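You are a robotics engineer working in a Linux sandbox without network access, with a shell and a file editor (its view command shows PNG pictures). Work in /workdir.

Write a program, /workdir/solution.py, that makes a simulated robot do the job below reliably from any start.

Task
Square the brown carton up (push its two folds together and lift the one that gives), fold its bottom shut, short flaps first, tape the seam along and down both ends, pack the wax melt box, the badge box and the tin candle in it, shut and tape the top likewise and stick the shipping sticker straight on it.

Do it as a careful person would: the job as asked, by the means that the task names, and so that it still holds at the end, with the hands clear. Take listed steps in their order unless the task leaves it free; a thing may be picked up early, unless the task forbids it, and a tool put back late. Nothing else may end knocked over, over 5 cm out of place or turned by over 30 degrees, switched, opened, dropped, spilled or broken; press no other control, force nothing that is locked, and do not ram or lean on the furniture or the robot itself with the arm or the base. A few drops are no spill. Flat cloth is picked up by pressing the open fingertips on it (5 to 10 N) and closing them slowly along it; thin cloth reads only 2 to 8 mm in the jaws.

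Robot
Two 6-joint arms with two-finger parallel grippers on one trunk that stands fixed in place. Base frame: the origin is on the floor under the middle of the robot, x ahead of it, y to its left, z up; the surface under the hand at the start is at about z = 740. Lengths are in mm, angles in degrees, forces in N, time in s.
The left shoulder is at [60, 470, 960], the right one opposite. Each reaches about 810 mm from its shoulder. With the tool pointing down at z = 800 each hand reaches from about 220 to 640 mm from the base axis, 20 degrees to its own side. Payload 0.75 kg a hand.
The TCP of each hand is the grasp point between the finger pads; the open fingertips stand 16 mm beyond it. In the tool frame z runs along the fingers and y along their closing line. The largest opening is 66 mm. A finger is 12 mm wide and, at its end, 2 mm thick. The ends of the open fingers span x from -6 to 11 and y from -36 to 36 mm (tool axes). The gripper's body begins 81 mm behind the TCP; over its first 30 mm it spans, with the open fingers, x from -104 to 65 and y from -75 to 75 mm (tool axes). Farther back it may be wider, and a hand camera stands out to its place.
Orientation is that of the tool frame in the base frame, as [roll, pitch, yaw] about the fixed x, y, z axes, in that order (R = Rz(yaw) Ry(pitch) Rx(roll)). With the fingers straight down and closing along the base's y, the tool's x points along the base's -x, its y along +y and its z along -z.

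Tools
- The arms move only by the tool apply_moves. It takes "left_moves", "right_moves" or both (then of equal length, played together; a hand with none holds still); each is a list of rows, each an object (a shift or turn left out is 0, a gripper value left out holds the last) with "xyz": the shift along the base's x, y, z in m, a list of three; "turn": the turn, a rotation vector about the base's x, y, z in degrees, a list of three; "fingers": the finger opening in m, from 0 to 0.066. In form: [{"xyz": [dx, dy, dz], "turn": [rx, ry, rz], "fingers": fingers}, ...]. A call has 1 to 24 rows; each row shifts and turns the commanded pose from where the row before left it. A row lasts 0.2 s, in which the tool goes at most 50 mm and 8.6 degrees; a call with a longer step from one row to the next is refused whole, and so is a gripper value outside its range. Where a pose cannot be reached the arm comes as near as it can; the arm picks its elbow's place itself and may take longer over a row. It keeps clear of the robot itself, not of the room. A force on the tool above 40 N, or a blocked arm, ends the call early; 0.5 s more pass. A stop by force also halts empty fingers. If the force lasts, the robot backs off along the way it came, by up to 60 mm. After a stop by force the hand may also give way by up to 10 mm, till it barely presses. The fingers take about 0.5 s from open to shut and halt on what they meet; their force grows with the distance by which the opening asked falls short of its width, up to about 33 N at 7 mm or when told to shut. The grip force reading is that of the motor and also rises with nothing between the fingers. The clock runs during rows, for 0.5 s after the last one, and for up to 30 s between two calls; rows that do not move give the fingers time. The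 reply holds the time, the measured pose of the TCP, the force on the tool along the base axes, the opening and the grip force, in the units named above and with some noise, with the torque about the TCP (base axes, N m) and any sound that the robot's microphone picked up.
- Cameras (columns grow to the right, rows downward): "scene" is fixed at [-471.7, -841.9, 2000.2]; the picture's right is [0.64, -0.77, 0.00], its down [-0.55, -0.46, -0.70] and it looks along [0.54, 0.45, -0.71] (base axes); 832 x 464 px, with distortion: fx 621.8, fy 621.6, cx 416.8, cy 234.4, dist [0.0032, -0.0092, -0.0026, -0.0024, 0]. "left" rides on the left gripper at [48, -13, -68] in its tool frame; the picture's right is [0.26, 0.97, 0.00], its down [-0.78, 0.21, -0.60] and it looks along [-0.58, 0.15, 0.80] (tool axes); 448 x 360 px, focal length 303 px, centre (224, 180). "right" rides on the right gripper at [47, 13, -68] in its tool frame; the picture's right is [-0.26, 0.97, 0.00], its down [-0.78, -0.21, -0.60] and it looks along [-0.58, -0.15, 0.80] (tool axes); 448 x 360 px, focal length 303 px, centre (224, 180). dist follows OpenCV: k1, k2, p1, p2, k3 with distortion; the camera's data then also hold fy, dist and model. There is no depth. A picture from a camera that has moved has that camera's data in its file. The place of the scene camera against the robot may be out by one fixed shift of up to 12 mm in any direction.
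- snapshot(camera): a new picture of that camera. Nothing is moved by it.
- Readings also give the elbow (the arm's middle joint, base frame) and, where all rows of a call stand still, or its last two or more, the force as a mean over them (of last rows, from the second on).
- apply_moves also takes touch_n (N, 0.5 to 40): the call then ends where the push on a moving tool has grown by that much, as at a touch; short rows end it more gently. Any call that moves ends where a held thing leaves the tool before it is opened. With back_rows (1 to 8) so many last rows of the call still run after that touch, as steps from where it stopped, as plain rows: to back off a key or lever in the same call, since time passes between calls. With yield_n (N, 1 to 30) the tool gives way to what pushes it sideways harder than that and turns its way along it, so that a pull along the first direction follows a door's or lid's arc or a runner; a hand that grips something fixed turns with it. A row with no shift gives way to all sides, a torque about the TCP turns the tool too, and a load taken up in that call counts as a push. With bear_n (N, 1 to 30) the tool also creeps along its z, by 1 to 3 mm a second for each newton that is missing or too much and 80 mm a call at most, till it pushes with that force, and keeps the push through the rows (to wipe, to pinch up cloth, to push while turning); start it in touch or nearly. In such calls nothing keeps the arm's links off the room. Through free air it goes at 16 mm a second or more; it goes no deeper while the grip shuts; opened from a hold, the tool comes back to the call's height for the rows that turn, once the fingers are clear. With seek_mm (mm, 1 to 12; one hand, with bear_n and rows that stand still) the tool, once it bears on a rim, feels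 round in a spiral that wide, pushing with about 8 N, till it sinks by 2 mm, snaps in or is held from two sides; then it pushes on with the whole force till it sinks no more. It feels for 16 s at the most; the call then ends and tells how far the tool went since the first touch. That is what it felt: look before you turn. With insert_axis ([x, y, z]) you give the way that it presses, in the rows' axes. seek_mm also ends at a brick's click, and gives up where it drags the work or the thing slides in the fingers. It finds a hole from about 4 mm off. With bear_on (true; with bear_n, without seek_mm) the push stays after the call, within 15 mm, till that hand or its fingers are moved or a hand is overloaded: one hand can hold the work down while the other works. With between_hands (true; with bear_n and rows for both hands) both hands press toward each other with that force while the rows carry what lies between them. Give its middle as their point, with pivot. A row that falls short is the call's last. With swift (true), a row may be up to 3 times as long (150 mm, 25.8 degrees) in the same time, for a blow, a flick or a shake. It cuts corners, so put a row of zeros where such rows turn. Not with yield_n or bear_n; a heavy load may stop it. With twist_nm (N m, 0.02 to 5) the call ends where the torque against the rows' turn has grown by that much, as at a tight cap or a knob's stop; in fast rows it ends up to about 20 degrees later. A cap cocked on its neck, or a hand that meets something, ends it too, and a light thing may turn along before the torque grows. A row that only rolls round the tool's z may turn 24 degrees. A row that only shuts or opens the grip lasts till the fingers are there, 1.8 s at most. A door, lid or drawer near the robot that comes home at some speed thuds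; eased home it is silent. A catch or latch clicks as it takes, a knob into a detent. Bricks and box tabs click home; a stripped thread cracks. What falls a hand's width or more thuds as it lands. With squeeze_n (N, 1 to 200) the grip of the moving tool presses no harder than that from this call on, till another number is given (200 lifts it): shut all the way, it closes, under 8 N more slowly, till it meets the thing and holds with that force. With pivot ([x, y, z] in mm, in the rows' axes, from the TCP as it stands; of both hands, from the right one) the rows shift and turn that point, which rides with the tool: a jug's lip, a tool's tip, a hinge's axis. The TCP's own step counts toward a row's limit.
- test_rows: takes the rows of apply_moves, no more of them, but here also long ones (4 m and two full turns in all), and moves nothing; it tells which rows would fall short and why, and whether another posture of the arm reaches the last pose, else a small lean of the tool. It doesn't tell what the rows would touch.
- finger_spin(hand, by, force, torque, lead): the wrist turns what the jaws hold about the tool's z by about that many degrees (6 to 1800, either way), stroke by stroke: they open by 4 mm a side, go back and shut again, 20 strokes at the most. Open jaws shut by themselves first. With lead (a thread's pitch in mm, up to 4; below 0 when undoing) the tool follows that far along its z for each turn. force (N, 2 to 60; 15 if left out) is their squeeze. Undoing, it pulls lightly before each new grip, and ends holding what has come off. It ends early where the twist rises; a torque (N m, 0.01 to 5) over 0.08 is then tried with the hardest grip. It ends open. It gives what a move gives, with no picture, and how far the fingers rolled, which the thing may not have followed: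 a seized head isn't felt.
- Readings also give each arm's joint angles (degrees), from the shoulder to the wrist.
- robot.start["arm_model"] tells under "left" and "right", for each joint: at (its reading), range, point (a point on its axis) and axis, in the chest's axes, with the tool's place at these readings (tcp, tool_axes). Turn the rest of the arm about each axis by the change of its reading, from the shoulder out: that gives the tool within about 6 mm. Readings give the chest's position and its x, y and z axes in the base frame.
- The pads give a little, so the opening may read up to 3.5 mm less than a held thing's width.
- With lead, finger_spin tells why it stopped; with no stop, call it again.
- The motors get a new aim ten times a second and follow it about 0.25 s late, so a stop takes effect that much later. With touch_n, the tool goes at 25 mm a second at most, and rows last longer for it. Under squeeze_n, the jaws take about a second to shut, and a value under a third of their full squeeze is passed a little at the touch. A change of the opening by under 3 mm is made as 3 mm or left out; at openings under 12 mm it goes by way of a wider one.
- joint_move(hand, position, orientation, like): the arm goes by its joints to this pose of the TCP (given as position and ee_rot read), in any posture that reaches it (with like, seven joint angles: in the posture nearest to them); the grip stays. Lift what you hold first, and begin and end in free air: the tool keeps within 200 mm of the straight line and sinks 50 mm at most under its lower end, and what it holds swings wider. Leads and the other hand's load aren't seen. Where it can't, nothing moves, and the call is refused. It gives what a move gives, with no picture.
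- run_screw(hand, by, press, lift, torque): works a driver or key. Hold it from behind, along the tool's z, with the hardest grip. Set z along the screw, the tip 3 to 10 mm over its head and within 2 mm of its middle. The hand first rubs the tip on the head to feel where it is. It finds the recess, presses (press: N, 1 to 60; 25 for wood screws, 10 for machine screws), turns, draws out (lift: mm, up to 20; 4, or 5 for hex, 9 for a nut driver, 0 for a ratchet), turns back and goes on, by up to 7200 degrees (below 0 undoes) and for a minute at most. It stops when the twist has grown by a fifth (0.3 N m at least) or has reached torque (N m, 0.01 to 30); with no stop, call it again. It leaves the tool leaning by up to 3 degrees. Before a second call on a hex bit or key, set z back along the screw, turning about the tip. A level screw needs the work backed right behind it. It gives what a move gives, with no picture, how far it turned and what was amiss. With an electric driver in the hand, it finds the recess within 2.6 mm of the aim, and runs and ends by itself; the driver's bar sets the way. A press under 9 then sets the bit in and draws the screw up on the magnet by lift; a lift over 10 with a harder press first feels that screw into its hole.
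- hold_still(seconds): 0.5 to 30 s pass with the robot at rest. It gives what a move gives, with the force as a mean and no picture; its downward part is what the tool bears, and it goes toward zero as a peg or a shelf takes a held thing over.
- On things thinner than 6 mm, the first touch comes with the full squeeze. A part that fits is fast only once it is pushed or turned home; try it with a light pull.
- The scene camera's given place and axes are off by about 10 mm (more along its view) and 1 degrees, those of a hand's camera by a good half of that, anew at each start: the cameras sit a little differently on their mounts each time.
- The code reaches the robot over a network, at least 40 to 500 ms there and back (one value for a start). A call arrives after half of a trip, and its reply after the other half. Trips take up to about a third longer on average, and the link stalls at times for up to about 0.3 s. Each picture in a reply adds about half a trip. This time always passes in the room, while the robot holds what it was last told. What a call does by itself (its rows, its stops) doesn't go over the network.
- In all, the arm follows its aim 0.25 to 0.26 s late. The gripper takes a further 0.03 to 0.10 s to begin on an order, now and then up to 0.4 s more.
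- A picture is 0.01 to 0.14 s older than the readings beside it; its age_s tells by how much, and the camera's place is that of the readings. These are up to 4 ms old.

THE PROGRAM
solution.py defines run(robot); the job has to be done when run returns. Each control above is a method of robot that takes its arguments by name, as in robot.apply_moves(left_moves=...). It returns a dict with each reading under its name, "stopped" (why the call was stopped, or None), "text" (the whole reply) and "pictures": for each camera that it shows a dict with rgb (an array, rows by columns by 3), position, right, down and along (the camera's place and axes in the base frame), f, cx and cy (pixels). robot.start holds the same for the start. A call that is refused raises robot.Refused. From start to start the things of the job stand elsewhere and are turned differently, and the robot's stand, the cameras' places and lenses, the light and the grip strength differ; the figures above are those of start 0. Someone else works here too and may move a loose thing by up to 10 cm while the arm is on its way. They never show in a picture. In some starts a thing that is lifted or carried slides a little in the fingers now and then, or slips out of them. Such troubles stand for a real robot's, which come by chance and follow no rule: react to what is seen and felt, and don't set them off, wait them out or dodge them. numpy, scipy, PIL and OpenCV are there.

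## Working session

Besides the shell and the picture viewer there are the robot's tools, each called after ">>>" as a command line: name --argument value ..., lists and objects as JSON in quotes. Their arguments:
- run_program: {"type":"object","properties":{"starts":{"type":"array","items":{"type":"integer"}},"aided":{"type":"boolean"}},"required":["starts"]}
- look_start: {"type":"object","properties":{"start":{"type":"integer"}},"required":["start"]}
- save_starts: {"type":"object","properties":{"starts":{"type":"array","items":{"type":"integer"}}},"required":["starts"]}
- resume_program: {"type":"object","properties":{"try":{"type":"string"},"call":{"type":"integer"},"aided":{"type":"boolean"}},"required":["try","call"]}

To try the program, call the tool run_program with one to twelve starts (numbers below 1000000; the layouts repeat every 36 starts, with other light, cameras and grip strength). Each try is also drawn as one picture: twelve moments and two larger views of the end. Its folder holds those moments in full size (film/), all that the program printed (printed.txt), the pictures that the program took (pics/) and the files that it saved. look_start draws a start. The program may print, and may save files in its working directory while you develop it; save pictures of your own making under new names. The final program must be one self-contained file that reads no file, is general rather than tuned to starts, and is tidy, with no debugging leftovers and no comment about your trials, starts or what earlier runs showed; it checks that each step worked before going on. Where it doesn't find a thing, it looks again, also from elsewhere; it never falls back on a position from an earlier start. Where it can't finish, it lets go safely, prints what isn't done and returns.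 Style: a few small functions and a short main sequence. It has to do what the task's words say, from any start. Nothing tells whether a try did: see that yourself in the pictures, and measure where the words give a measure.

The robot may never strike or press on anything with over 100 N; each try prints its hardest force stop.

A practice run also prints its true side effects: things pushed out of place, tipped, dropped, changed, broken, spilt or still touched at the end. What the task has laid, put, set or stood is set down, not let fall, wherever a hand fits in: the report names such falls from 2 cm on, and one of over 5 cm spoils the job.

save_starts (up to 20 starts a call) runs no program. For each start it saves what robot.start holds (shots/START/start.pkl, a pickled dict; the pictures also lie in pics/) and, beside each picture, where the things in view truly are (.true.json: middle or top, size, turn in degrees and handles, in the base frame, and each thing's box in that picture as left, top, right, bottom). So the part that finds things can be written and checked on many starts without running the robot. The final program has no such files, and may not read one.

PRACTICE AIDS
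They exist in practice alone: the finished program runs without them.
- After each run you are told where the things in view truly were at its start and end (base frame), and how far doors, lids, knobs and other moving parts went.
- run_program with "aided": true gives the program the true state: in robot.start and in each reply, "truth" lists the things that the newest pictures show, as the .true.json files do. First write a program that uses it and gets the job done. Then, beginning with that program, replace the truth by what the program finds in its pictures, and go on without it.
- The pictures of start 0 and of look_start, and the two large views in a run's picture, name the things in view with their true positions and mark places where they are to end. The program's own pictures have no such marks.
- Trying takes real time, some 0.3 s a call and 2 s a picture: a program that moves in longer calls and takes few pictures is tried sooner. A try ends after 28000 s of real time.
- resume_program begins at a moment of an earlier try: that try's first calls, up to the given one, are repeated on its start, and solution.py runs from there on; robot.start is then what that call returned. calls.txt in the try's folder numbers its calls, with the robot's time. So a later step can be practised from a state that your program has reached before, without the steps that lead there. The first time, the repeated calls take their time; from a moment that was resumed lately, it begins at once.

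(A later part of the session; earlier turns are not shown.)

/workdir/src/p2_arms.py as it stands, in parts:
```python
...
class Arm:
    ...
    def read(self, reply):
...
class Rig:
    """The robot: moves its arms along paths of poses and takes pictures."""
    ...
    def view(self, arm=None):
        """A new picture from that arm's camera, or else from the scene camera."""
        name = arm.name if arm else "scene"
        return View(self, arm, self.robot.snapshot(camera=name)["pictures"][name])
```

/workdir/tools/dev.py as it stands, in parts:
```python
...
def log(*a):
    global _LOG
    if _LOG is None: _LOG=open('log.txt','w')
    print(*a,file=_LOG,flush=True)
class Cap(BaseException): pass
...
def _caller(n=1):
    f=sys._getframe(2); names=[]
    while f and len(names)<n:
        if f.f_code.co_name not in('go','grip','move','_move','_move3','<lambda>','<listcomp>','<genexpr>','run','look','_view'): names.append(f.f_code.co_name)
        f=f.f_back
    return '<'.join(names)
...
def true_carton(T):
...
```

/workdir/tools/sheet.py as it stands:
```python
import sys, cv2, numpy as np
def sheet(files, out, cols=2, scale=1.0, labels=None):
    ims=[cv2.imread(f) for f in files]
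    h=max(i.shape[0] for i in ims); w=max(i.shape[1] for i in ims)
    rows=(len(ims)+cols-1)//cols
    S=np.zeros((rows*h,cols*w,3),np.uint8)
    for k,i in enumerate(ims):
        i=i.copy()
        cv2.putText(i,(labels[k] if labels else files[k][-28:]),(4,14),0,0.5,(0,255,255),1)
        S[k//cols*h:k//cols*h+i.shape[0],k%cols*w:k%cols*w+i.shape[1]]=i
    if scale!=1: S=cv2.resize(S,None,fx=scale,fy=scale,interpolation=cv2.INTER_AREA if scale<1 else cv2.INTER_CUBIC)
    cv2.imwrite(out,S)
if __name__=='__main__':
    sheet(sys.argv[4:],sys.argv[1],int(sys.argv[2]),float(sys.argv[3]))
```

```bash
cd /workdir; cat > tools/sqs.py <<'EOF'
import sys,glob,re
for d in sorted(sum([glob.glob(f'/workdir/runs/{r}_start*') for r in sys.argv[1:]],[])):
    L=open(d+'/log.txt').read().split('\n'); tab={}; seq={'l':[],'r':[]}; sk=None; seat={}
    def flush(tag):
        global seq
        if seq['r']:
            print(d.split('/')[-1].replace('_start','_').ljust(7),'sk',sk,'tab %.1f %.1f'%(tab['l'],tab['r']),'seat R %.1f L %.1f gap %.1f'%(seat['r'][2]-tab['r'],seat['l'][2]-tab['l'],seat['l'][1]-seat['r'][1]),'x %d %d'%(seat['l'][0],seat['r'][0]),'| Rez',' '.join('%d'%round(z) for z,e in seq['r'][:9]),'| Rey',' '.join('%d'%round(e) for z,e in seq['r'][:9]),tag)
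        seq={'l':[],'r':[]}
    for l in L:
        w=l.split()
        if len(w)>8 and w[1]=='touch_table': tab[w[2]]=float(w[5])
        if len(w)>8 and w[1]=='seat_on_folds': seat[w[2]]=[float(x) for x in w[3:6]]
        if len(w)>8 and w[1]=='square_up' and not(w[2]=='l' and float(w[5])>800): seq[w[2]].append((float(w[9]),float(w[8])))
        if 'TROUBLE' in l: flush('FAIL')
        if 'see_carton lying' in l:
            flush('-> '+w[7]); sk=w[7]
EOF
python3 tools/sqs.py 094 093 | cut -c1-170; ls runs/094_start2/film
```

```text
093_0   sk 1.5 tab 741.9 739.0 seat R 8.0 L 2.2 gap 365.4 x 371 385 | Rez 3 3 3 2 2 2 2 2 2 | Rey -1 0 0 1 1 1 2 3 4 -> 90.6
093_1   sk 0.8 tab 739.8 738.9 seat R 7.3 L 2.9 gap 366.9 x 384 390 | Rez 2 2 2 2 2 3 3 2 1 | Rey 1 0 1 1 2 2 3 3 2 -> 92.7
093_10  sk 2.1 tab 742.2 740.1 seat R 7.6 L 2.6 gap 362.5 x 377 384 | Rez 4 4 4 5 4 5 5 4 3 | Rey 0 0 0 1 1 4 5 5 4 -> 93.2
093_11  sk 1.9 tab 740.5 739.9 seat R 7.7 L 2.8 gap 367.6 x 377 381 | Rez 3 4 2 2 4 3 4 2 1 | Rey -1 0 0 2 2 2 3 3 2 -> 91.9
093_15  sk 1.0 tab 739.7 738.6 seat R 7.3 L 2.0 gap 365.9 x 370 391 | Rez 4 4 4 3 3 4 3 3 2 | Rey 0 0 0 1 1 2 3 3 3 -> 89.8
093_2   sk 3.0 tab 744.6 744.7 seat R 8.6 L 3.4 gap 361.4 x 380 385 | Rez 3 3 2 1 3 3 3 2 1 | Rey -2 0 -1 0 2 3 3 4 3 -> 95.1
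093_20  sk 2.1 tab 741.7 739.9 seat R 7.3 L 2.2 gap 363.9 x 359 360 | Rez 4 3 3 4 4 3 3 2 2 | Rey 0 0 1 1 2 2 3 3 3 -> 90.9
093_34  sk 1.3 tab 738.8 741.1 seat R 7.8 L 2.6 gap 358.2 x 362 407 | Rez 5 5 5 5 5 5 5 3 2 | Rey 1 1 1 2 3 4 5 4 4 -> 92.3
093_4   sk 1.0 tab 742.4 737.2 seat R 8.1 L 3.4 gap 361.6 x 365 384 | Rez 3 3 3 3 2 5 4 4 3 | Rey 2 1 1 2 1 3 4 5 4 -> 91.5
093_6   sk 1.8 tab 741.4 739.9 seat R 7.9 L 0.4 gap 360.1 x 381 383 | Rez 5 4 5 3 4 5 4 2 2 | Rey -1 -1 -1 0 2 4 4 4 4 -> 92.6
093_7   sk 2.5 tab 739.8 741.8 seat R 6.9 L 2.4 gap 361.2 x 380 383 | Rez 2 1 2 1 2 2 2 2 1 | Rey -1 0 -1 0 1 2 2 3 3 -> 93.1
093_9   sk 2.0 tab 741.6 740.8 seat R 8.9 L 2.9 gap 360.6 x 357 398 | Rez 2 2 2 0 1 2 2 2 1 | Rey 1 1 0 1 0 1 2 3 3 -> 92.8
094_1   sk 0.4 tab 739.5 740.7 seat R 7.8 L 2.5 gap 366.2 x 379 384 | Rez 3 3 3 2 3 3 2 2 1 | Rey 0 0 1 1 2 3 3 3 2 -> 85.8
094_10  sk 2.1 tab 742.7 738.6 seat R 7.9 L 3.1 gap 364.4 x 371 385 | Rez 3 3 2 4 2 3 4 3 2 | Rey -1 0 0 1 1 3 4 4 4 -> 89.6
094_11  sk 1.4 tab 740.7 741.2 seat R 9.6 L 2.8 gap 363.5 x 375 385 | Rez 4 5 4 3 3 4 3 2 2 | Rey -1 -1 0 1 1 2 2 2 3 -> 89.4
094_12  sk 1.7 tab 739.9 741.3 seat R 7.1 L 0.8 gap 358.2 x 380 386 | Rez 2 3 4 3 4 4 3 3 2 | Rey 0 0 0 0 1 2 3 3 3 -> 89.6
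094_2   sk 1.9 tab 743.4 739.1 seat R 7.3 L 1.1 gap 365.6 x 389 384 | Rez 2 2 2 1 1 2 | Rey 1 0 -2 -5 -8 -11 FAIL
094_2   sk 3.8 tab 743.3 738.9 seat R 7.9 L 1.6 gap 363.8 x 380 383 | Rez 4 5 5 6 6 5 3 0 -1 | Rey 1 1 2 4 5 5 13 12 10 FAIL
094_2   sk 3.5 tab 743.3 738.9 seat R 7.6 L 3.3 gap 363.1 x 386 380 | Rez 4 5 6 5 6 4 -1 -2 | Rey 0 1 3 4 6 6 13 10 FAIL
094_2   sk 4.6 tab 743.3 739.0 seat R 15.0 L 4.4 gap 363.7 x 379 379 | Rez 4 5 5 5 6 4 0 0 -2 | Rey 0 0 1 3 5 5 12 10 7 FAIL
094_2   sk 4.7 tab 743.5 738.9 seat R 16.2 L 3.6 gap 364.4 x 376 380 | Rez 5 5 5 6 4 3 0 -2 -3 | Rey 1 1 1 3 3 3 15 11 10 FAIL
094_23  sk 1.0 tab 736.5 741.9 seat R 6.0 L 0.4 gap 361.4 x 379 385 | Rez 2 2 3 3 4 3 3 2 1 | Rey 0 -1 0 0 2 2 3 3 3 -> 86.4
094_34  sk 1.6 tab 739.4 740.2 seat R 7.6 L 2.4 gap 361.4 x 371 402 | Rez 4 4 4 5 4 4 4 4 2 | Rey 0 0 1 2 2 3 4 5 4 -> 88.6
094_4   sk 3.6 tab 742.8 738.2 seat R 8.4 L 3.1 gap 355.7 x 366 380 | Rez 2 2 2 3 3 4 3 3 2 | Rey 0 0 0 1 2 3 2 4 4 -> 89.7
094_6   sk 1.9 tab 742.2 739.0 seat R 9.2 L 0.8 gap 362.5 x 373 384 | Rez 4 3 1 2 3 2 3 2 2 | Rey 0 1 0 1 1 1 3 3 3 -> 87.2
094_7   sk 3.1 tab 738.4 743.5 seat R 8.3 L 2.5 gap 359.1 x 364 379 | Rez 1 1 3 3 3 4 3 2 2 | Rey 1 0 1 1 1 3 3 3 3 -> 89.7
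094_9   sk 2.3 tab 742.1 740.7 seat R 8.0 L 3.0 gap 358.6 x 348 400 | Rez 5 4 5 4 6 5 5 3 2 | Rey 1 1 1 2 3 4 5 4 4 -> 88.4
00_0s.png
01_47s.png
02_98s.png
03_133s.png
04_180s.png
05_263s.png
06_332s.png
07_393s.png
08_469s.png
09_505s.png
10_576s.png
11_664s.png
```

```bash
cd /workdir; grep -n -E '^\[(17[89]|18[0-9])\]' runs/094_start2/log.txt | cut -c1-90 | head -14; cat > tools/sq2.py <<'EOF'
_m3=Rig.move; _N=[0]
def _move3(s,paths,*a,**k):
    sq=_caller()=='square_up'
    _m3(s,paths,*a,**k)
    if sq:
        _N[0]+=1
        if _N[0]>=4:
            s.robot.snapshot(camera='scene'); log('   @',true_carton(s.robot.truth)); s.view(s.left); s.view(s.right)
        if _N[0]>=9: raise Cap()
Rig.move=_move3
EOF
tools/bd from=094_start2:erect later=183 last=erect x=sq2
```

```text
172:[178] touch_table r 377.7 -246.2 751.7 e 2.4 0.4 0.7 F 1 0 2 P 0 0 0  op 65.9 q 36 29 
173:[179] touch_table r 377.3 -246.5 751.0 e 2.0 0.1 1.0 F 0 -2 5 P 0 0 0  op 65.9 q 36 29
174:[180] touch_table r 377.4 -246.5 750.9 e 2.1 0.1 1.9 F -1 -2 9 P 0 0 0  op 65.9 q 36 2
175:[181] touch_table r 377.5 -246.5 750.9 e 2.2 0.1 2.9 F -2 -1 12 P 0 0 0  op 65.9 q 36 
176:[182] slide_flat r 358.3 -306.4 750.8 e 3.3 3.6 -0.0 F 4 4 4 P 0 0 -13  op 65.9 q 30 2
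177:[183] slide_flat r 356.6 -311.5 866.0 e 1.6 -1.5 0.9 F 0 0 -2 P 0 0 0  op 65.9 q 29 7 
178:[184] leave r 359.6 -400.5 1030.8 e -0.4 -0.5 0.8 F 0 0 -2 P 0 0 0  op 65.9 q 15 -9 10
179:[185] jump l 349 182 1074 q 39 -24 127 -156 -24 38
180:[187] jump r 346 -404 1039 q -5 4 96 29 110 -1
resume 094_start2 call 98
```

>>> resume_program --try "094_start2" --call 183 --aided true

```text
start 2: the program ran to its end; ended at 351 s after 59 calls; force stops 0; side effects: order carton right is still touched; order carton left is still touched; picture: runs/095_start2/film.png
truly, at the start (base frame, mm): wax melt box middle [347.0, 303.0, 756.0], turned -123.0 degrees; brown carton inside top [416.0, -90.0, 818.0], turned -90.0 degrees; badge box middle [337.0, 145.0, 754.0], turned 98.0 degrees; tin candle middle [448.0, 152.0, 758.0], turned -129.0 degrees; shipping sticker middle [539.0, 179.0, 815.0], turned -92.0 degrees; label feeder middle [565.0, 177.0, 777.0], turned -92.0 degrees; brown carton left bottom flap middle [375.0, -60.0, 748.0], turned to 0.0 degrees (shut 90.0, open 0.0); brown carton front bottom flap middle [371.0, -90.0, 742.0], turned to 0.0 degrees (shut 90.0, open 0.0); brown carton back bottom flap middle [372.0, -240.0, 751.0], turned to 0.0 degrees (shut 90.0, open 0.0); brown carton left wall middle [460.0, -60.0, 748.0], turned to 2.0 degrees (shut 90.0, open 0.0); brown carton right bottom flap middle [376.0, -270.0, 744.0], turned to -0.0 degrees (shut 90.0, open 0.0); brown carton back wall middle [461.0, -240.0, 751.0], turned to 178.0 degrees (shut 90.0, open 0.0); brown carton right wall middle [461.0, -270.0, 744.0], turned to 2.0 degrees (shut 90.0, open 0.0); brown carton left top flap middle [545.0, -60.0, 748.0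], turned to 0.0 degrees (shut 90.0, open 0.0); brown carton front top flap middle [549.0, -90.0, 742.0], turned to 0.0 degrees (shut 90.0, open 0.0); brown carton back top flap middle [550.0, -240.0, 751.0], turned to 0.0 degrees (shut 90.0, open 0.0)
truly, at the end (base frame, mm): brown carton middle [354.0, -205.0, 742.0], turned -88.0 degrees; wax melt box middle [347.0, 303.0, 756.0], turned -123.0 degrees; badge box middle [341.0, 137.0, 754.0], turned 99.0 degrees; tin candle middle [444.0, 185.0, 758.0], turned -133.0 degrees; shipping sticker middle [539.0, 179.0, 815.0], turned -92.0 degrees; brown carton left wall middle [352.0, -122.0, 815.0], turned to 70.9 degrees (shut 90.0, open 0.0); brown carton right wall middle [359.0, -336.0, 814.0], turned to 70.9 degrees (shut 90.0, open 0.0); brown carton left bottom flap middle [267.0, -125.0, 815.0], turned to 0.1 degrees (shut 90.0, open 0.0); brown carton left top flap middle [436.0, -119.0, 815.0], turned to 0.2 degrees (shut 90.0, open 0.0); brown carton back wall middle [356.0, -253.0, 887.0], turned to 109.1 degrees (shut 90.0, open 0.0); brown carton right bottom flap middle [274.0, -338.0, 814.0], turned to 1.0 degrees (shut 90.0, open 0.0); brown carton back top flap middle [445.0, -250.0, 888.0], turned to -1.0 degrees (shut 90.0, open 0.0); brown carton front bottom flap middle [266.0, -208.0, 742.0], turned to 0.3 degrees (shut 90.0, open 0.0); brown carton back bottom flap middle [267.0, -256.0, 888.0], turned to -0.6 degrees (shut 90.0, open 0.0); label feeder middle [565.0, 177.0, 777.0], turned -92.0 degrees; leaflet middle [782.0, -223.0, 873.0], turned -86.0 degrees
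truly, parts that move: brown carton left bottom flap turns from 90 (shut) to 0 (open) degrees: 0 at the start, 0 to 0.1 on the way, 0.1 at the end; brown carton front bottom flap turns from 90 (shut) to 0 (open) degrees: 0 at the start, 0 to 0.8 on the way, 0.3 at the end; brown carton back bottom flap turns from 90 (shut) to 0 (open) degrees: 0 at the start, -0.7 to 0 on the way, -0.6 at the end; brown carton left wall turns from 90 (shut) to 0 (open) degrees: 2 at the start, 2 to 70.9 on the way, 70.9 at the end; brown carton right bottom flap turns from 90 (shut) to 0 (open) degrees: -0 at the start, -0 to 1.1 on the way, 1 at the end; brown carton back wall turns from 90 (shut) to 0 (open) degrees: 178 at the start, 109.1 to 178 on the way, 109.1 at the end; brown carton right wall turns from 90 (shut) to 0 (open) degrees: 2 at the start, 2 to 70.9 on the way, 70.9 at the end; brown carton left top flap turns from 90 (shut) to 0 (open) degrees: 0 at the start, 0 to 0.3 on the way, 0.2 at the end
CAPPED erect
```

```bash
cd /workdir; grep -E '@|square_up' runs/095_start2/log.txt | cut -c1-120; ls runs/095_start2/v*; cat tools/show.py | head -20
```

```text
[216] square_up r 382.0 -461.5 758.9 e 7.6 -0.4 3.9 F 2 -23 0 P -1 20 -2  op 0.0 q -15 25 125 40 49 -48
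[216] square_up l 360.7 -98.5 748.0 e 4.2 -0.6 3.6 F 2 18 -2 P 1 -20 0  op 0.0 q 57 55 64 -153 -39 44
[217] square_up r 381.7 -459.8 769.5 e 7.4 0.5 4.1 F 2 -20 2 P -1 19 -3  op 0.0 q -14 23 125 39 50 -47
[217] square_up l 361.0 -98.7 747.8 e 4.5 -0.9 3.5 F 4 15 -3 P 1 -19 0  op 0.0 q 57 55 64 -153 -38 44
[218] square_up r 380.6 -455.5 785.8 e 6.4 1.6 4.9 F 3 -16 3 P -1 17 -4  op 0.0 q -14 20 125 38 52 -44
[218] square_up l 360.7 -98.9 747.1 e 4.2 -1.1 2.7 F 4 11 0 P 1 -17 -1  op 0.0 q 57 55 64 -153 -38 43
[219] square_up r 378.9 -446.3 805.4 e 4.9 3.6 4.7 F 3 -13 3 P -1 15 -5  op 0.0 q -12 16 126 37 54 -41
[219] square_up l 360.0 -98.2 746.7 e 3.5 -0.4 2.4 F 2 10 -3 P 1 -15 -3  op 0.0 q 57 55 64 -153 -38 43
   @ 364.8 -264.8 780.0 az -88.7 uz -0.00 vz -0.00 th 29 ft=0 fb=0 rt=1 bt=-1 bb=-1 lt=0 lb=0
[223] square_up r 375.9 -436.1 822.8 e 2.4 3.4 3.8 F 2 -11 3 P -1 12 -5  op 0.0 q -11 13 126 35 56 -37
[223] square_up l 359.8 -98.3 746.6 e 3.3 -0.4 2.3 F 4 6 -2 P 1 -12 -3  op 0.0 q 57 55 64 -152 -38 43
   @ 363.3 -259.8 788.5 az -89.1 uz -0.00 vz -0.00 th 37 ft=0 fb=0 rt=1 bt=-1 bb=-1 lt=0 lb=0
[227] square_up r 374.4 -423.2 838.6 e 1.4 3.6 3.0 F 2 -9 3 P 0 11 -6  op 0.0 q -8 11 126 34 58 -33
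[227] square_up l 359.3 -98.2 746.0 e 2.9 -0.3 1.7 F 4 6 0 P 0 -11 -3  op 0.0 q 56 54 67 -148 -34 38
   @ 362.6 -253.4 796.5 az -89.2 uz -0.00 vz 0.00 th 45 fb=0 rt=1 bt=-1 bb=-1 lt=0 lb=0
[231] square_up r 373.1 -408.4 852.1 e 0.8 3.5 1.7 F -2 -7 3 P 0 9 -7  op 0.0 q -6 8 125 34 59 -29
[231] square_up l 359.4 -98.2 745.8 e 3.0 -0.3 1.5 F 3 4 0 P 0 -9 -3  op 0.0 q 56 54 70 -141 -32 31
   @ 362.2 -245.8 803.0 az -89.4 uz 0.00 vz 0.00 th 52 rt=1 rb=1 bt=-1 bb=-1 lt=0 lb=0
[235] square_up r 368.6 -387.1 862.0 e -3.1 8.0 -0.6 F 2 -3 -1 P 0 8 -7  op 0.0 q -2 7 125 34 60 -25
[235] square_up l 352.0 -101.6 745.3 e -4.5 -3.7 1.0 F 4 -1 -3 P 0 -8 -3  op 0.0 q 56 53 72 -135 -29 25
   @ 356.8 -237.7 810.4 az -88.3 uz 0.00 vz 0.00 th 63 rt=1 rb=1 bt=-1 bb=-1 lt=0 lb=0
[239] square_up r 367.0 -369.9 869.7 e -3.8 5.9 -0.6 F 0 -2 1 P 0 7 -8  op 0.0 q 1 5 125 34 59 -22
[239] square_up l 349.9 -102.4 745.1 e -6.5 -4.6 0.8 F 3 -2 -3 P 0 -7 -3  op 0.0 q 56 53 75 -127 -27 17
   @ 355.3 -229.4 814.5 az -88.0 uz 0.00 vz 0.00 th 71 fb=0 rb=1 bt=-1 bb=-1 lt=0 lb=0
runs/095_start2/v185_left.png
runs/095_start2/v187_right.png
runs/095_start2/v188_scene.png
runs/095_start2/v192_scene.png
runs/095_start2/v193_left.png
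runs/095_start2/v194_right.png
runs/095_start2/v221_left.png
runs/095_start2/v222_right.png
runs/095_start2/v225_left.png
runs/095_start2/v226_right.png
runs/095_start2/v229_left.png
runs/095_start2/v230_right.png
runs/095_start2/v233_left.png
runs/095_start2/v234_right.png
runs/095_start2/v237_left.png
runs/095_start2/v238_right.png
runs/095_start2/v241_left.png
runs/095_start2/v242_right.png
import sys,glob,os
sys.path.insert(0,'/workdir/tools')
from sheet import sheet
import cv2,numpy as np
# usage: show.py [run|-] cols width n n n ...   (n: picture numbers; 'all', 'scene', 'left', 'right')
run=sorted(glob.glob('/workdir/runs/*'))[-1] if sys.argv[1]=='-' else sorted(glob.glob(f'/workdir/runs/{sys.argv[1]}*'))[0]
cols=int(sys.argv[2]); W=int(sys.argv[3]); fs=sorted(glob.glob(run+'/v*_*.png')); sel=[]
for a in sys.argv[4:]:
    if a=='all': sel+=[f for f in fs if '/000_' not in f]
    elif a=='film': sel+=sorted(glob.glob(run+'/film/*.png'))
    elif a in('scene','left','right'): sel+=[f for f in fs if a in os.path.basename(f) and '/000_' not in f]
    elif '-' in a:
        lo,hi=a.rstrip('slr').split('-'); c=a[-1] if a[-1] in 'slr' else ''
        sel+=[f for f in fs if int(lo)<=int(os.path.basename(f).split('_')[0][1:])<=int(hi) and os.path.basename(f).split('_')[1].startswith(c)]
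    else: sel+=[f for f in fs if int(os.path.basename(f).split('_')[0][1:])==int(a)]
ims=[]
for f in sel:
    i=cv2.imread(f); h=int(W*(0.56 if all('scene' in g or 'film' in g for g in sel) else 0.8)); k=min(W/i.shape[1],h/i.shape[0])
    i=cv2.resize(i,None,fx=k,fy=k,interpolation=cv2.INTER_AREA if k<1 else cv2.INTER_CUBIC)
    o=np.zeros((h,W,3),np.uint8); o[:min(h,i.shape[0]),:min(W,i.shape[1])]=i[:h,:W]
```

```bash
cd /workdir; python3 tools/show.py 095 3 448 229 233 237 230 234 238; ls view | head
```

```text
a.png
b.png
cal.pkl
```

View /workdir/view/a.png

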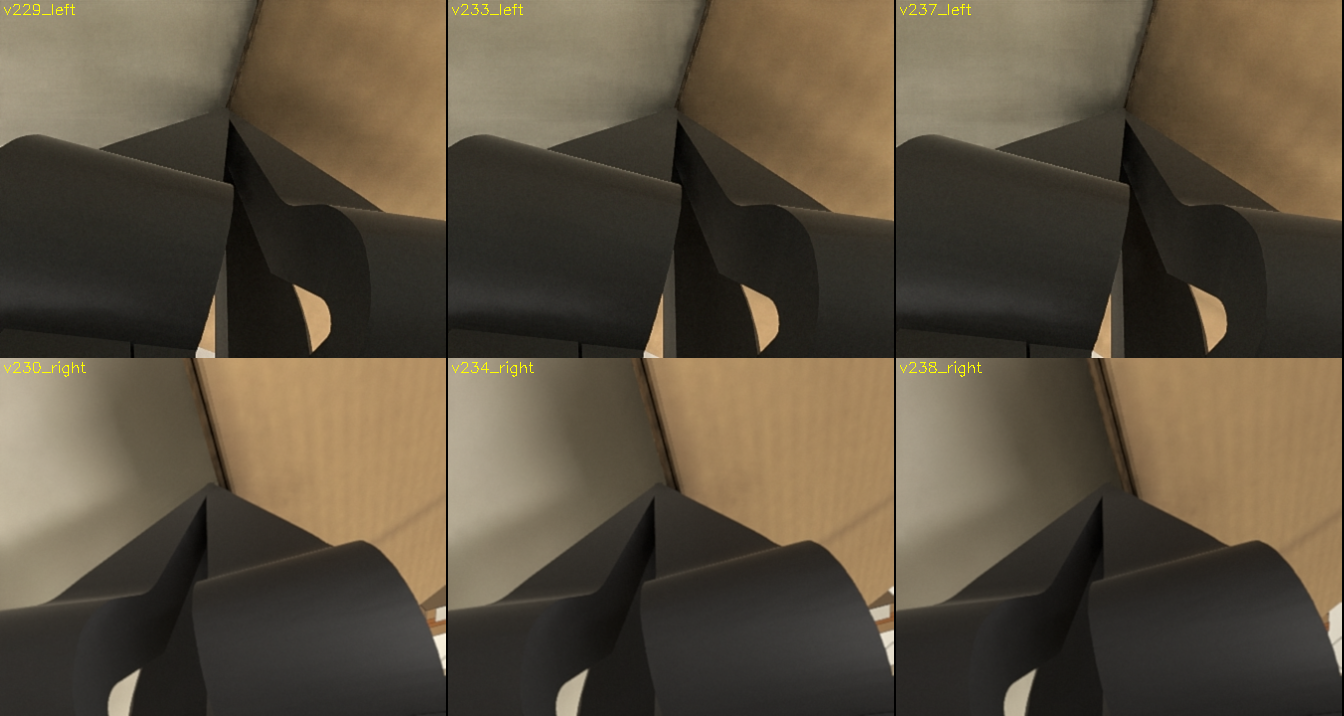

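```bash
cd /workdir; W=150 tools/st 094_start1 tape_bottom '## (shows|hold|TROUBLE|.*see_carton)' | cut -c1-150 | head -40; cat tools/tl
```

```text
## hold: roller nominal 135.3 1.4 -25.1 fit 135.6 16.2 -27.6 raw 1.6 10.3 [0.83] true ('133.3 10.2 -26.4', '-1.7 3.1 -0.2')
## [382] see_carton inverted 381.9 -105.7 0.1 88.0 flaps 90 90 90 90 q 0.86 | true 380.0 -106.0 866.3 az 0.1 uz -0.00 vz -1.00 th 88 ft=0 fb=90 rb=90 
## shows 11111111111111 77777776677777
## shows 110 710
## hold: roller nominal 133.7 2.3 -19.5 fit 134.1 14.0 -24.0 raw 3.8 9.3 [0.75] true ('132.8 16.9 -20.7', '-0.6 3.6 -0.0')
## [509] see_carton inverted 387.7 -107.3 1.7 88.1 flaps 90 90 90 90 q 0.88 | true 385.0 -108.0 866.3 az 1.7 uz -0.00 vz -1.00 th 87 ft=1 fb=90 rt=0 r
## shows 11111111111111 76677666777777
## shows 110 710
## TROUBLE a move was stopped: stopped in row 22 (right hand): the held thing left the tool; the commanded pose is now the measured one
## shows 11111111111111 76677666777777
## shows 110 710
## hold: roller nominal 135.6 -0.0 -21.8 fit 135.8 13.8 -23.3 raw 0.6 10.0 [0.87] true ('133.5 10.4 -22.4', '-0.7 3.0 -0.2')
## [676] see_carton inverted 417.3 -112.5 7.5 88.3 flaps 90 90 90 90 q 0.88 | true 415.0 -113.5 866.3 az 8.4 uz 0.00 vz -1.00 th 88 ft=1 fb=90 rt=0 rb
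## shows 11111111111111 76766677777777
## shows 100 600
## [695] see_carton inverted 370.9 -105.4 -1.2 87.7 flaps 90 90 90 90 q 0.93 | true 369.0 -105.5 866.3 az -1.3 uz -0.00 vz -1.00 th 88 ft=1 fb=90 rb=9
## shows 11111111111111 67766667677677
## shows 110 710
## hold: roller nominal 135.4 2.4 -23.5 fit 135.9 10.3 -28.7 raw 4.5 8.3 [0.79] true ('135.3 9.5 -25.9', '-2.3 2.4 0.3')
## [821] see_carton inverted 373.3 -105.5 -0.6 87.6 flaps 90 90 90 90 q 0.89 | true 371.0 -105.8 866.3 az -0.7 uz -0.00 vz -1.00 th 88 ft=1 fb=90 rt=0
## shows 11111111111111 76767667777777
## shows 110 710
## hold: roller nominal 136.2 1.1 -20.0 fit 136.6 11.3 -23.4 raw 2.7 9.0 [0.75] true ('134.7 15.4 -21.5', '0.5 3.5 -0.1')
## [943] see_carton inverted 401.2 -106.7 5.0 88.3 flaps 90 90 90 90 q 0.86 | true 398.5 -107.8 866.3 az 5.1 uz 0.00 vz -1.00 th 88 ft=1 fb=90 rt=0 rb
## shows 11111111111111 77677676767777
## shows 100 700
## [962] see_carton inverted 370.3 -107.0 -1.8 88.1 flaps 90 90 90 90 q 0.92 | true 368.5 -107.0 866.3 az -1.9 uz -0.00 vz -1.00 th 88 ft=1 fb=90 rb=9
## shows 11111111111111 67776667777776
## shows 100 710
## hold: roller nominal 134.0 2.6 -19.7 fit 134.4 12.4 -23.4 raw 3.1 8.8 [0.74] true ('131.0 17.8 -20.1', '1.3 3.7 -0.4')
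## [1063] see_carton inverted 374.2 -107.3 -0.9 87.7 flaps 90 90 90 90 q 0.89 | true 371.8 -107.7 866.3 az -0.9 uz 0.00 vz -1.00 th 88 ft=1 fb=90 rt=0
## shows 11111111111111 77677766767777
## shows 110 710
## hold: roller nominal 135.5 2.4 -18.8 fit 135.9 15.7 -22.2 raw 2.6 9.8 [0.77] true ('133.8 16.0 -19.6', '-1.7 3.8 0.0')
## TROUBLE a move was stopped: stopped in row 5 (right hand): the held thing left the tool; the commanded pose is now the measured one
## TROUBLE a move was stopped: stopped in row 22 (right hand): the held thing left the tool; the commanded pose is now the measured one
#!/usr/bin/env python3
# tl RUN [pass]: compact tape log, one line per step: read roller, lag u, push u, Mz, opening (and truth)
import re,sys
n=0; want=int(sys.argv[2]) if len(sys.argv)>2 else 1; out=[]; pend=''
for l in open(f'/workdir/runs/{sys.argv[1]}/log.txt'):
    if '## hold' in l: n+=1
    if n!=want: continue
    if '## hold' in l or 'TROUBLE' in l or 'shows' in l: out.append(l.strip()[:150])
    if 'heard' in l: pend+='*'*l.count('rip')+'!'*l.count('snap')
    m=re.search(r'\] (?:roll|_move2) r .* e (\S+) \S+ \S+ F .* P (\S+) \S+ (\S+) Mz (\S+) roller (\S+ \S+ \S+) op (\S+)',l)
    if m: out.append(f'{m[5]} e{float(m[1]):.0f} P{m[2]},{m[3]} M{float(m[4])*100:.0f} op{m[6]} {pend}'); pend=''
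    m=re.search(r'@ tw (\S+) goal .* true (.*) pitch (\S+) rot (.*)',l)
    if m: out[-1]+=f' | tw{m[1]} T {m[2]} p{m[3]} r {m[4]}'
print('\n'.join(out))
```

```bash
cd /workdir; grep -n -B3 -m1 'shows 110 710' runs/094_start1/log.txt | cut -c1-100;  tools/tl 094_start1 1 | cut -c1-60 | paste - - | column -t -s$'\t'; python3 tools/show.py 094_start1 2 640 383-386 510-513; ls runs/094_start1/v38* runs/094_start1/v51*
```

```text
401-  ## [382] see_carton inverted 381.9 -105.7 0.1 88.0 flaps 90 90 90 90 q 0.86 (1s) | true 380.0 
402-  ## shows 11111111111111 77777776677777
403-[383] jump l 210 -58 999 q 71 16 84 11 50 74
404:  ## shows 110 710
runs/094_start1/v381_right.png
runs/094_start1/v382_scene.png
runs/094_start1/v384_left.png
runs/094_start1/v386_right.png
runs/094_start1/v387_scene.png
runs/094_start1/v511_left.png
runs/094_start1/v513_right.png
runs/094_start1/v514_scene.png
runs/094_start1/v517_right.png
runs/094_start1/v518_scene.pngbash: column: command not found
```

```bash
cd /workdir; tools/tl 094_start1 1 | cut -c1-52 | paste - - ; python3 tools/show.py 094_start1 2 640 384 511
```

```text
## hold: roller nominal 135.3 1.4 -25.1 fit 135.6 16	136 1 -48 e2 P0,0 M15 op21.8 
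132 -2 -48 e5 P0,0 M13 op21.8 	130 1 -48 e2 P-2,0 M-22 op21.8 
138 0 -48 e2 P-3,0 M-50 op21.8 	144 -1 -48 e5 P-4,0 M-79 op21.8 *
142 -2 -41 e7 P-4,0 M-79 op22.2 	137 1 -34 e4 P-6,0 M-85 op23.0 *
131 2 -27 e2 P-7,0 M-91 op23.5 	132 1 -18 e3 P-7,0 M-96 op23.8 *
132 0 -13 e3 P-8,0 M-102 op24.2 	132 0 -8 e2 P-8,0 M-113 op24.5 
116 3 -10 e-2 P-3,0 M5 op21.8 	116 2 -3 e-1 P-3,0 M9 op21.8 
113 2 3 e-2 P-3,-1 M18 op21.8 	110 -2 12 e1 P-1,0 M23 op21.8 
97 -4 14 e4 P0,0 M21 op21.8 	96 -5 11 e2 P0,-7 M8 op21.8 *
95 -5 11 e1 P0,-11 M-35 op21.8 	91 -4 13 e4 P0,-11 M-46 op21.8 
77 -1 15 e4 P0,-11 M-48 op21.8 *	54 1 17 e4 P0,-11 M-56 op21.8 *
24 3 21 e4 P0,-10 M-59 op21.8 **	-6 3 25 e4 P0,-9 M-73 op21.8 **
-35 4 26 e5 P0,-8 M-82 op22.0 **	-69 1 27 e3 P0,-7 M-68 op22.0 *
-82 1 26 e4 P0,-7 M-65 op22.0 *	-110 -4 3 e3 P0,-7 M32 op21.8 
-111 0 12 e2 P0,-2 M34 op21.8 	-120 6 13 e1 P0,0 M32 op21.8 
-130 3 6 e0 P0,0 M36 op21.8 	-130 2 -9 e0 P0,0 M34 op21.8 
-132 2 -18 e-0 P0,0 M37 op21.8 	-126 -2 -20 e2 P2,0 M58 op21.8 *
-130 -2 -26 e0 P2,0 M69 op21.8 	-132 1 -31 e-3 P2,0 M62 op21.8 
-133 1 -41 e-4 P3,0 M69 op21.8 	-133 2 -49 e-6 P4,0 M76 op22.0 
-130 -2 -61 e-2 P5,0 M87 op22.5 	-128 -2 -64 e-0 P5,0 M90 op22.8 
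-130 -5 -15 e-0 P0,0 M33 op22.8 	-112 -15 -21 e7 P2,0 M33 op22.8 
-113 -10 -22 e7 P2,0 M36 op22.8 	-118 -6 -25 e2 P2,0 M56 op22.8 
-123 -4 -31 e-2 P2,0 M91 op22.8 	-126 -3 -30 e-6 P2,0 M66 op23.0 
-100 -15 -25 e10 P4,0 M11 op23.0 	-104 -10 -38 e7 P2,0 M4 op22.2 
-105 -7 -43 e6 P2,0 M9 op22.2 	-104 -7 -48 e6 P2,0 M6 op22.0 
-104 -7 -53 e6 P2,0 M5 op22.0 	-104 -10 -57 e7 P2,0 M12 op22.0 
-129 8 -16 e1 P0,0 M29 op21.8 	-108 5 -19 e6 P2,0 M35 op21.8 
-110 8 -20 e4 P2,0 M33 op21.8 	-113 9 -28 e1 P2,0 M37 op21.8 
-118 12 -34 e-4 P2,0 M33 op21.8 	-105 5 -36 e7 P3,0 M32 op21.8 
-108 5 -41 e6 P2,0 M39 op21.8 	-108 7 -45 e6 P2,0 M35 op21.8 
-108 8 -51 e7 P2,0 M36 op21.8 	-108 9 -55 e7 P2,0 M34 op21.8 
-109 10 -61 e6 P2,0 M34 op21.8 	-107 8 -65 e8 P2,0 M35 op21.8 !
-106 8 -62 e5 P2,0 M35 op21.8 	-106 6 -63 e5 P2,0 M28 op21.8 
-103 8 -59 e5 P2,0 M22 op21.8 	-99 9 -55 e4 P2,0 M1 op21.8 
-94 9 -52 e5 P2,0 M-17 op21.8 	-88 11 -51 e4 P2,0 M-45 op21.8 
## shows 11111111111111 77777776677777	## shows 110 710
```

```bash
cd /workdir; for s in 2 4 6 7 9 10 11 12 23 34; do echo "$s: $(grep -E '## (shows ... ...$|taped)' runs/094_start$s/log.txt | awk '{printf "%s ", ($2=="taped")?($3"|"):$4}')"; done
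```

```text
2: 
4: False| 765 332 True| False| False| 655 332 True| 
6: False| 666 333 True| False| 555 222 True| 
7: False| 665 223 True| False| 555 332 True| 
9: False| False| 665 000 False| 766 433 True| False| 665 333 True| 
10: False| 777 322 True| False| False| 766 222 True| 
11: False| 665 322 True| False| 555 222 True| 
12: False| 887 333 True| False| 778 222 True| 
23: False| 777 332 True| False| 777 222 True| 
34: False| 787 322 True| False| 777 222 True| 
```

```bash
cd /workdir; t(){ echo "-- $1 $2"; tools/tl $1 $2 | awk '/^-1[23][0-9] .* P0,0/{f=1} f' | cut -c1-44 | head -${3:-16} | paste - - - ; }; t 094_start1 2 30; t 094_start1 4 15; t 094_start12 1; t 094_start6 1; t 094_start10 1;  t 094_start4 1
```

```text
-- 094_start1 2
-120 5 16 e1 P0,0 M33 op21.8 	-130 1 7 e1 P0,0 M35 op21.8 	-131 2 -8 e0 P0,0 M33 op21.8 
-131 1 -18 e0 P0,0 M38 op21.8 	-123 -1 -19 e4 P2,0 M43 op21.8 	-127 0 -25 e1 P2,0 M66 op21.8 
-126 1 -23 e-1 P2,0 M43 op21.8 	-110 -2 -25 e5 P2,0 M-1 op21.8 	-107 -1 -34 e5 P2,0 M15 op21.8 
-109 -2 -40 e6 P2,0 M36 op21.8 	-110 0 -44 e6 P2,0 M35 op21.8 !	-107 1 -48 e8 P2,0 M36 op21.8 
-108 0 -55 e7 P2,0 M37 op21.8 	-108 1 -59 e7 P2,0 M34 op21.8 	-107 0 -63 e8 P2,0 M32 op21.8 
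-130 -5 -16 e0 P0,0 M37 op21.8 	-115 -8 -19 e-0 P2,0 M59 op21.8 	-120 -8 -26 e1 P3,0 M80 op21.8 
-123 -7 -30 e-1 P2,0 M88 op22.0 	-114 -9 -24 e-0 P3,0 M27 op22.2 	-102 -10 -30 e7 P3,0 M2 op22.0 
-108 -10 -38 e6 P2,0 M38 op22.0 	-108 -9 -43 e6 P2,0 M31 op22.0 	-108 -7 -47 e6 P2,0 M33 op22.0 
-108 -5 -51 e5 P2,0 M23 op22.0 	-107 -7 -55 e6 P2,0 M21 op22.0 	-105 -7 -59 e7 P2,0 M16 op22.0 
-129 7 -18 e1 P0,0 M36 op21.8 	-108 5 -19 e6 P2,0 M39 op21.8 	-109 6 -20 e6 P2,0 M37 op21.8 
-- 094_start1 4
-121 4 12 e0 P0,0 M36 op21.8 	-130 2 5 e1 P0,0 M35 op21.8 	-130 1 -10 e1 P0,0 M36 op21.8 
-133 2 -19 e-2 P0,0 M39 op21.8 	-123 -5 -21 e4 P2,0 M45 op21.8 	-127 -1 -26 e0 P2,0 M56 op21.8 
-126 1 -23 e-2 P2,0 M39 op21.8 	-129 7 -30 e-12 P2,0 M36 op21.8 	-101 -7 -33 e13 P5,0 M18 op21.8 
-107 -4 -42 e7 P2,0 M42 op21.8 	-108 -1 -46 e7 P2,0 M29 op21.8 	-108 0 -50 e6 P2,0 M30 op21.8 
-108 2 -54 e7 P2,0 M31 op21.8 	-108 1 -58 e6 P2,0 M25 op21.8 !	-107 0 -62 e6 P2,0 M30 op21.8 
-- 094_start12 1
-121 4 14 e0 P0,0 M33 op21.8 	-130 3 6 e0 P0,0 M36 op21.8 	-132 3 -7 e-2 P0,0 M35 op21.8 
-132 1 -17 e-1 P0,0 M31 op21.8 	-124 -4 -20 e4 P2,0 M60 op21.8 	-129 -1 -27 e2 P2,0 M75 op22.0 
-131 1 -29 e-1 P2,0 M80 op22.5 *	-132 5 -30 e-2 P2,0 M82 op22.5 	-131 3 -41 e-4 P3,0 M72 op22.5 *
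-130 0 -52 e-4 P4,0 M77 op23.0 	-130 0 -60 e-3 P4,0 M91 op23.2 *	-122 -4 -62 e2 P5,0 M85 op23.2 
-120 -3 -57 e3 P5,0 M91 op23.8 	-121 -1 -57 e2 P5,0 M94 op23.8 	-121 -2 -57 e2 P5,0 M89 op24.0 
-123 1 -54 e-1 P5,0 M99 op24.0 !		
-- 094_start6 1
-120 1 9 e-0 P0,0 M35 op21.7 	-130 2 2 e1 P0,0 M37 op21.7 	-133 1 -12 e-3 P0,0 M37 op21.7 
-133 3 -21 e-2 P0,0 M32 op21.7 	-127 -4 -28 e2 P2,0 M57 op21.7 	-130 -1 -29 e1 P2,0 M72 op22.0 
-132 0 -30 e-2 P2,0 M75 op22.3 	-136 1 -33 e-5 P2,0 M78 op22.6 *	-134 4 -37 e-6 P3,0 M82 op23.2 *
-131 -1 -48 e-1 P4,0 M92 op23.9 	-131 -1 -51 e-1 P5,0 M91 op24.2 	-127 -2 -53 e2 P5,0 M88 op24.2 
-124 0 -62 e-0 P4,0 M95 op24.2 *	-122 0 -57 e-0 P4,0 M81 op24.5 	-123 -1 -57 e-1 P4,0 M96 op24.5 
-123 -1 -55 e0 P4,0 M98 op24.8 		
-- 094_start10 1
-121 3 13 e0 P0,0 M34 op21.7 	-130 2 4 e1 P0,0 M39 op21.7 	-131 2 -10 e-0 P0,0 M35 op21.7 
-132 0 -19 e1 P0,0 M35 op21.7 	-127 -3 -23 e2 P2,0 M56 op22.0 	-128 -2 -24 e3 P2,0 M57 op22.6 
-129 0 -25 e2 P2,0 M62 op23.2 	-131 1 -27 e1 P2,0 M64 op23.9 	-133 1 -28 e0 P2,0 M71 op24.5 
-135 3 -28 e-1 P2,0 M79 op25.1 	-137 3 -33 e-5 P2,0 M79 op25.1 *	-135 0 -42 e-2 P3,0 M82 op26.0 *
-136 0 -48 e-2 P4,0 M91 op26.0 	-138 1 -54 e-3 P4,0 M91 op26.4 	-135 -2 -60 e1 P5,0 M89 op27.0 *
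-129 -4 -54 e3 P5,0 M81 op27.3 		
-- 094_start4 1
-131 1 4 e0 P0,0 M35 op22.4 	-132 2 -10 e-1 P0,0 M36 op22.4 	-132 1 -19 e-0 P0,0 M37 op22.4 
-123 -3 -21 e5 P2,0 M47 op22.4 	-127 0 -25 e2 P2,0 M54 op22.6 	-130 0 -28 e2 P2,0 M69 op22.9 
-131 1 -28 e-0 P2,0 M71 op23.7 	-133 1 -30 e-0 P2,0 M76 op24.2 *	-135 3 -32 e-3 P2,0 M79 op24.2 
-135 1 -42 e-4 P3,0 M81 op24.7 *	-135 0 -51 e-2 P4,0 M83 op25.2 	-135 0 -53 e-2 P4,0 M85 op25.5 
-129 -3 -57 e3 P4,0 M80 op25.5 	-126 -4 -51 e3 P4,0 M67 op25.7 	-127 -1 -50 e2 P4,0 M79 op25.7 
-128 0 -51 e2 P4,0 M83 op25.7 		
```

View /workdir/view/a.png

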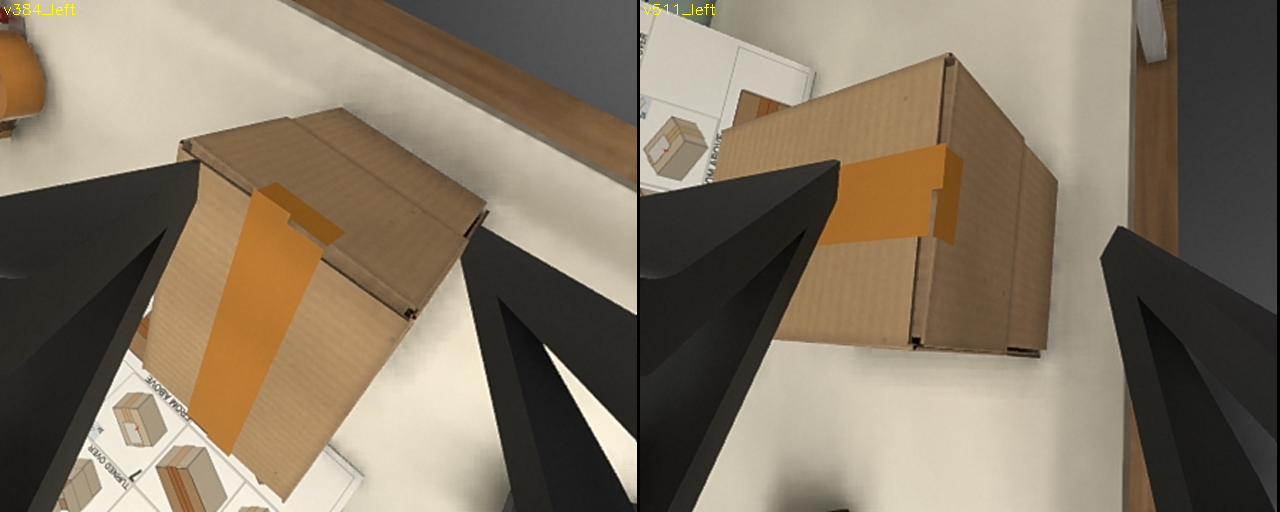

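```bash
cd /workdir; for s in 4 10 9; do grep -E '## (shows [01]{14}|hold)|====.*tape' runs/094_start$s/log.txt | cut -c1-125; done; t(){ echo "-- $1 $2"; tools/tl $1 $2 | cut -c1-44 | sed -n "$3" | paste - - - ; }; t 094_start4 2 2,37p; t 094_start10 2 2,37p; t 094_start9 1 2,25p
```

```text
==== tape_bottom call 278 MB 310 cpu 37 real 734 sim 475.0
  ## hold: roller nominal 135.7 2.4 -20.5 fit 135.3 15.8 -16.8 raw -4.5 10.1 [0.77] true ('133.2 19.7 -16.2', '-0.2 3.7 -0.9'
  ## shows 11111111111111 66666666666666
  ## shows 11111111111111 66666666666666
  ## shows 00000000000000 00000000000000
==== tape_top call 589 MB 318 cpu 56 real 1502 sim 1022.5
  ## hold: roller nominal 134.3 1.3 -20.0 fit 133.8 20.7 -15.4 raw -5.8 11.8 [0.84] true ('129.7 24.1 -15.3', '1.7 4.8 -1.3')
  ## shows 11111111111111 66676766666666
==== tape_bottom call 261 MB 306 cpu 35 real 644 sim 407.5
  ## hold: roller nominal 135.4 2.7 -21.5 fit 135.3 15.8 -21.6 raw -0.8 9.9 [0.89] true ('133.2 23.6 -21.2', '-1.8 3.9 -0.5')
  ## shows 11111111111111 77777776777777
  ## shows 11111111111111 77777776777777
  ## shows 00000000000000 00000000000000
==== tape_top call 571 MB 308 cpu 52 real 1366 sim 910.6
  ## hold: roller nominal 140.2 0.9 -23.7 fit 140.3 16.0 -24.3 raw -0.3 10.4 [0.82] true ('137.4 23.3 -24.7', '0.9 4.5 -0.9')
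  ## shows 11111111111111 77777777777677
==== tape_bottom call 610 MB 310 cpu 65 real 1114 sim 788.1
  ## hold: roller nominal 135.9 1.6 -18.4 fit 137.0 0.0 -27.9 raw 9.7 5.6 [0.85] true ('136.8 15.6 -26.9', '-0.4 -1.9 -0.1')
  ## shows 00000011111111 00000077777767
  ## hold: roller nominal 129.8 3.7 -21.3 fit 129.8 17.7 -23.4 raw 1.1 10.1 [0.88] true ('131.5 17.0 -21.4', '-0.4 3.1 0.3')
  ## shows 11111111111111 77767677677777
  ## shows 11111111111111 76767767676777
  ## shows 11111111111111 76767767676777
  ## shows 00000000000000 00000000000000
==== tape_top call 1055 MB 312 cpu 89 real 2463 sim 1484.4
  ## hold: roller nominal 135.7 4.5 -23.0 fit 136.0 19.2 -25.6 raw 1.6 10.3 [0.86] true ('138.1 22.0 -24.3', '1.2 4.0 0.3')
  ## shows 11111111111111 77777777777777
-- 094_start4 2
137 2 -45 e1 P0,0 M13 op21.6 	130 -1 -48 e1 P0,0 M15 op21.6 	131 -2 -47 e1 P-2,0 M-41 op21.8 
139 -1 -47 e2 P-3,0 M-53 op21.8 	140 -1 -47 e3 P-3,0 M-56 op22.4 	141 -1 -47 e4 P-4,0 M-58 op22.9 
136 0 -48 e2 P-5,0 M-75 op24.2 *	135 1 -42 e2 P-5,0 M-74 op24.7 	134 0 -35 e1 P-5,0 M-79 op25.2 *
130 0 -29 e0 P-6,0 M-77 op26.0 	133 1 -21 e0 P-6,0 M-78 op26.0 	135 0 -14 e0 P-6,0 M-83 op26.3 *
136 0 -8 e-0 P-6,0 M-86 op26.5 	119 2 -10 e-1 P-3,0 M3 op21.8 	118 1 -2 e-1 P-3,0 M-3 op21.6 
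115 0 4 e-3 P-3,-1 M-2 op21.6 	109 -2 12 e-0 P-1,0 M18 op21.6 	96 -2 14 e3 P0,0 M21 op21.6 
96 -3 13 e1 P0,-7 M-5 op21.6 *	93 -3 12 e0 P0,-11 M-32 op21.8 	88 -2 13 e3 P0,-11 M-52 op21.8 *
74 -1 15 e1 P0,-11 M-43 op21.8 *	51 0 16 e1 P0,-11 M-55 op22.1 *	20 2 17 e2 P0,-10 M-57 op22.4 **
-11 2 17 e2 P0,-9 M-53 op22.6 **	-40 3 19 e3 P0,-8 M-57 op22.6 **	-73 1 18 e3 P0,-7 M-48 op22.9 *
-87 2 17 e2 P0,-7 M-63 op22.9 *	-97 0 16 e3 P0,-7 M-55 op23.1 	-112 1 7 e1 P0,-2 M33 op21.8 
-121 2 10 e-0 P0,0 M34 op21.8 	-130 1 2 e1 P0,0 M35 op21.8 	-130 1 -12 e0 P0,0 M36 op21.8 
-131 0 -21 e0 P0,0 M38 op21.8 	-124 -4 -24 e4 P2,0 M53 op21.8 	-126 0 -26 e2 P2,0 M58 op22.4 
-- 094_start10 2
136 -1 -50 e2 P0,0 M16 op21.7 	130 -1 -46 e3 P0,0 M15 op21.7 	130 -1 -46 e2 P-2,0 M-36 op21.7 
136 -1 -45 e2 P-3,0 M-50 op22.0 	138 0 -48 e2 P-3,0 M-55 op22.6 	137 0 -48 e2 P-4,0 M-62 op23.2 
135 -2 -47 e2 P-4,0 M-66 op24.5 	137 0 -46 e2 P-5,0 M-74 op25.1 *	134 1 -40 e1 P-5,0 M-76 op25.7 
134 1 -33 e1 P-5,0 M-82 op26.4 	135 1 -26 e1 P-5,0 M-85 op26.4 	135 0 -19 e1 P-5,0 M-87 op27.0 
138 0 -13 e1 P-6,0 M-89 op27.0 	139 -1 -7 e0 P-6,0 M-94 op27.6 	127 -5 -45 e-0 P0,0 M10 op21.7 
130 -7 -46 e0 P-2,0 M-39 op21.7 	136 -8 -45 e1 P-3,0 M-50 op22.0 	136 -8 -46 e0 P-3,0 M-53 op22.9 
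138 -8 -46 e0 P-3,0 M-56 op23.2 	137 -9 -47 e3 P-3,0 M-59 op24.2 	137 -9 -46 e3 P-3,0 M-73 op25.1 
137 -9 -42 e3 P-4,0 M-76 op25.7 	137 -8 -32 e2 P-5,0 M-74 op26.0 *	135 -8 -25 e2 P-5,0 M-80 op26.4 
136 -7 -18 e1 P-6,0 M-83 op27.0 	138 -7 -11 e1 P-6,0 M-87 op27.0 	138 -8 -7 e0 P-6,0 M-92 op27.6 
118 -4 -10 e-2 P-3,0 M-3 op22.0 	118 -7 -1 e-1 P-3,0 M-5 op21.7 	116 -7 4 e-2 P-3,-1 M4 op21.7 
110 -9 14 e0 P-1,0 M24 op21.7 	97 -11 17 e3 P0,0 M25 op21.7 	96 -11 16 e-1 P0,-7 M-12 op21.7 *
93 -12 15 e-2 P0,-11 M-44 op21.7 	87 -11 15 e-1 P0,-11 M-53 op22.0 	73 -8 15 e-1 P0,-11 M-54 op22.3 *
-- 094_start9 1
136 1 -42 e-1 P0,0 M11 op21.6 	128 0 -44 e1 P0,0 M9 op21.6 	131 1 -45 e3 P-2,0 M-28 op21.6 
138 1 -45 e2 P-3,0 M-55 op21.6 	140 -1 -46 e2 P-3,0 M-73 op22.0 	139 -3 -47 e3 P-4,0 M-80 op22.8 *
137 -4 -42 e5 P-4,0 M-85 op23.2 	133 1 -33 e4 P-5,0 M-88 op24.0 *	129 1 -25 e2 P-6,0 M-95 op24.8 
131 1 -17 e2 P-7,0 M-98 op24.8 	131 0 -10 e0 P-7,0 M-103 op25.2 	132 -1 -7 e1 P-7,0 M-109 op25.6 
115 5 -6 e-5 P-3,0 M-5 op21.6 	114 2 2 e-4 P-3,0 M12 op21.6 	112 3 5 e-5 P-3,-1 M16 op21.6 
106 -2 14 e-3 P-1,0 M23 op21.6 	96 -3 16 e2 P0,0 M23 op21.6 	93 -4 12 e0 P0,-7 M6 op21.6 *
92 -4 12 e-1 P0,-11 M-39 op21.6 	85 -4 14 e-0 P0,-11 M-42 op21.6 *	72 -2 16 e0 P0,-11 M-42 op21.6 *
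53 0 19 e2 P0,-11 M-63 op21.6 *	22 4 23 e1 P0,-10 M-67 op21.6 **	-8 2 24 e1 P0,-9 M-71 op22.0 *
```

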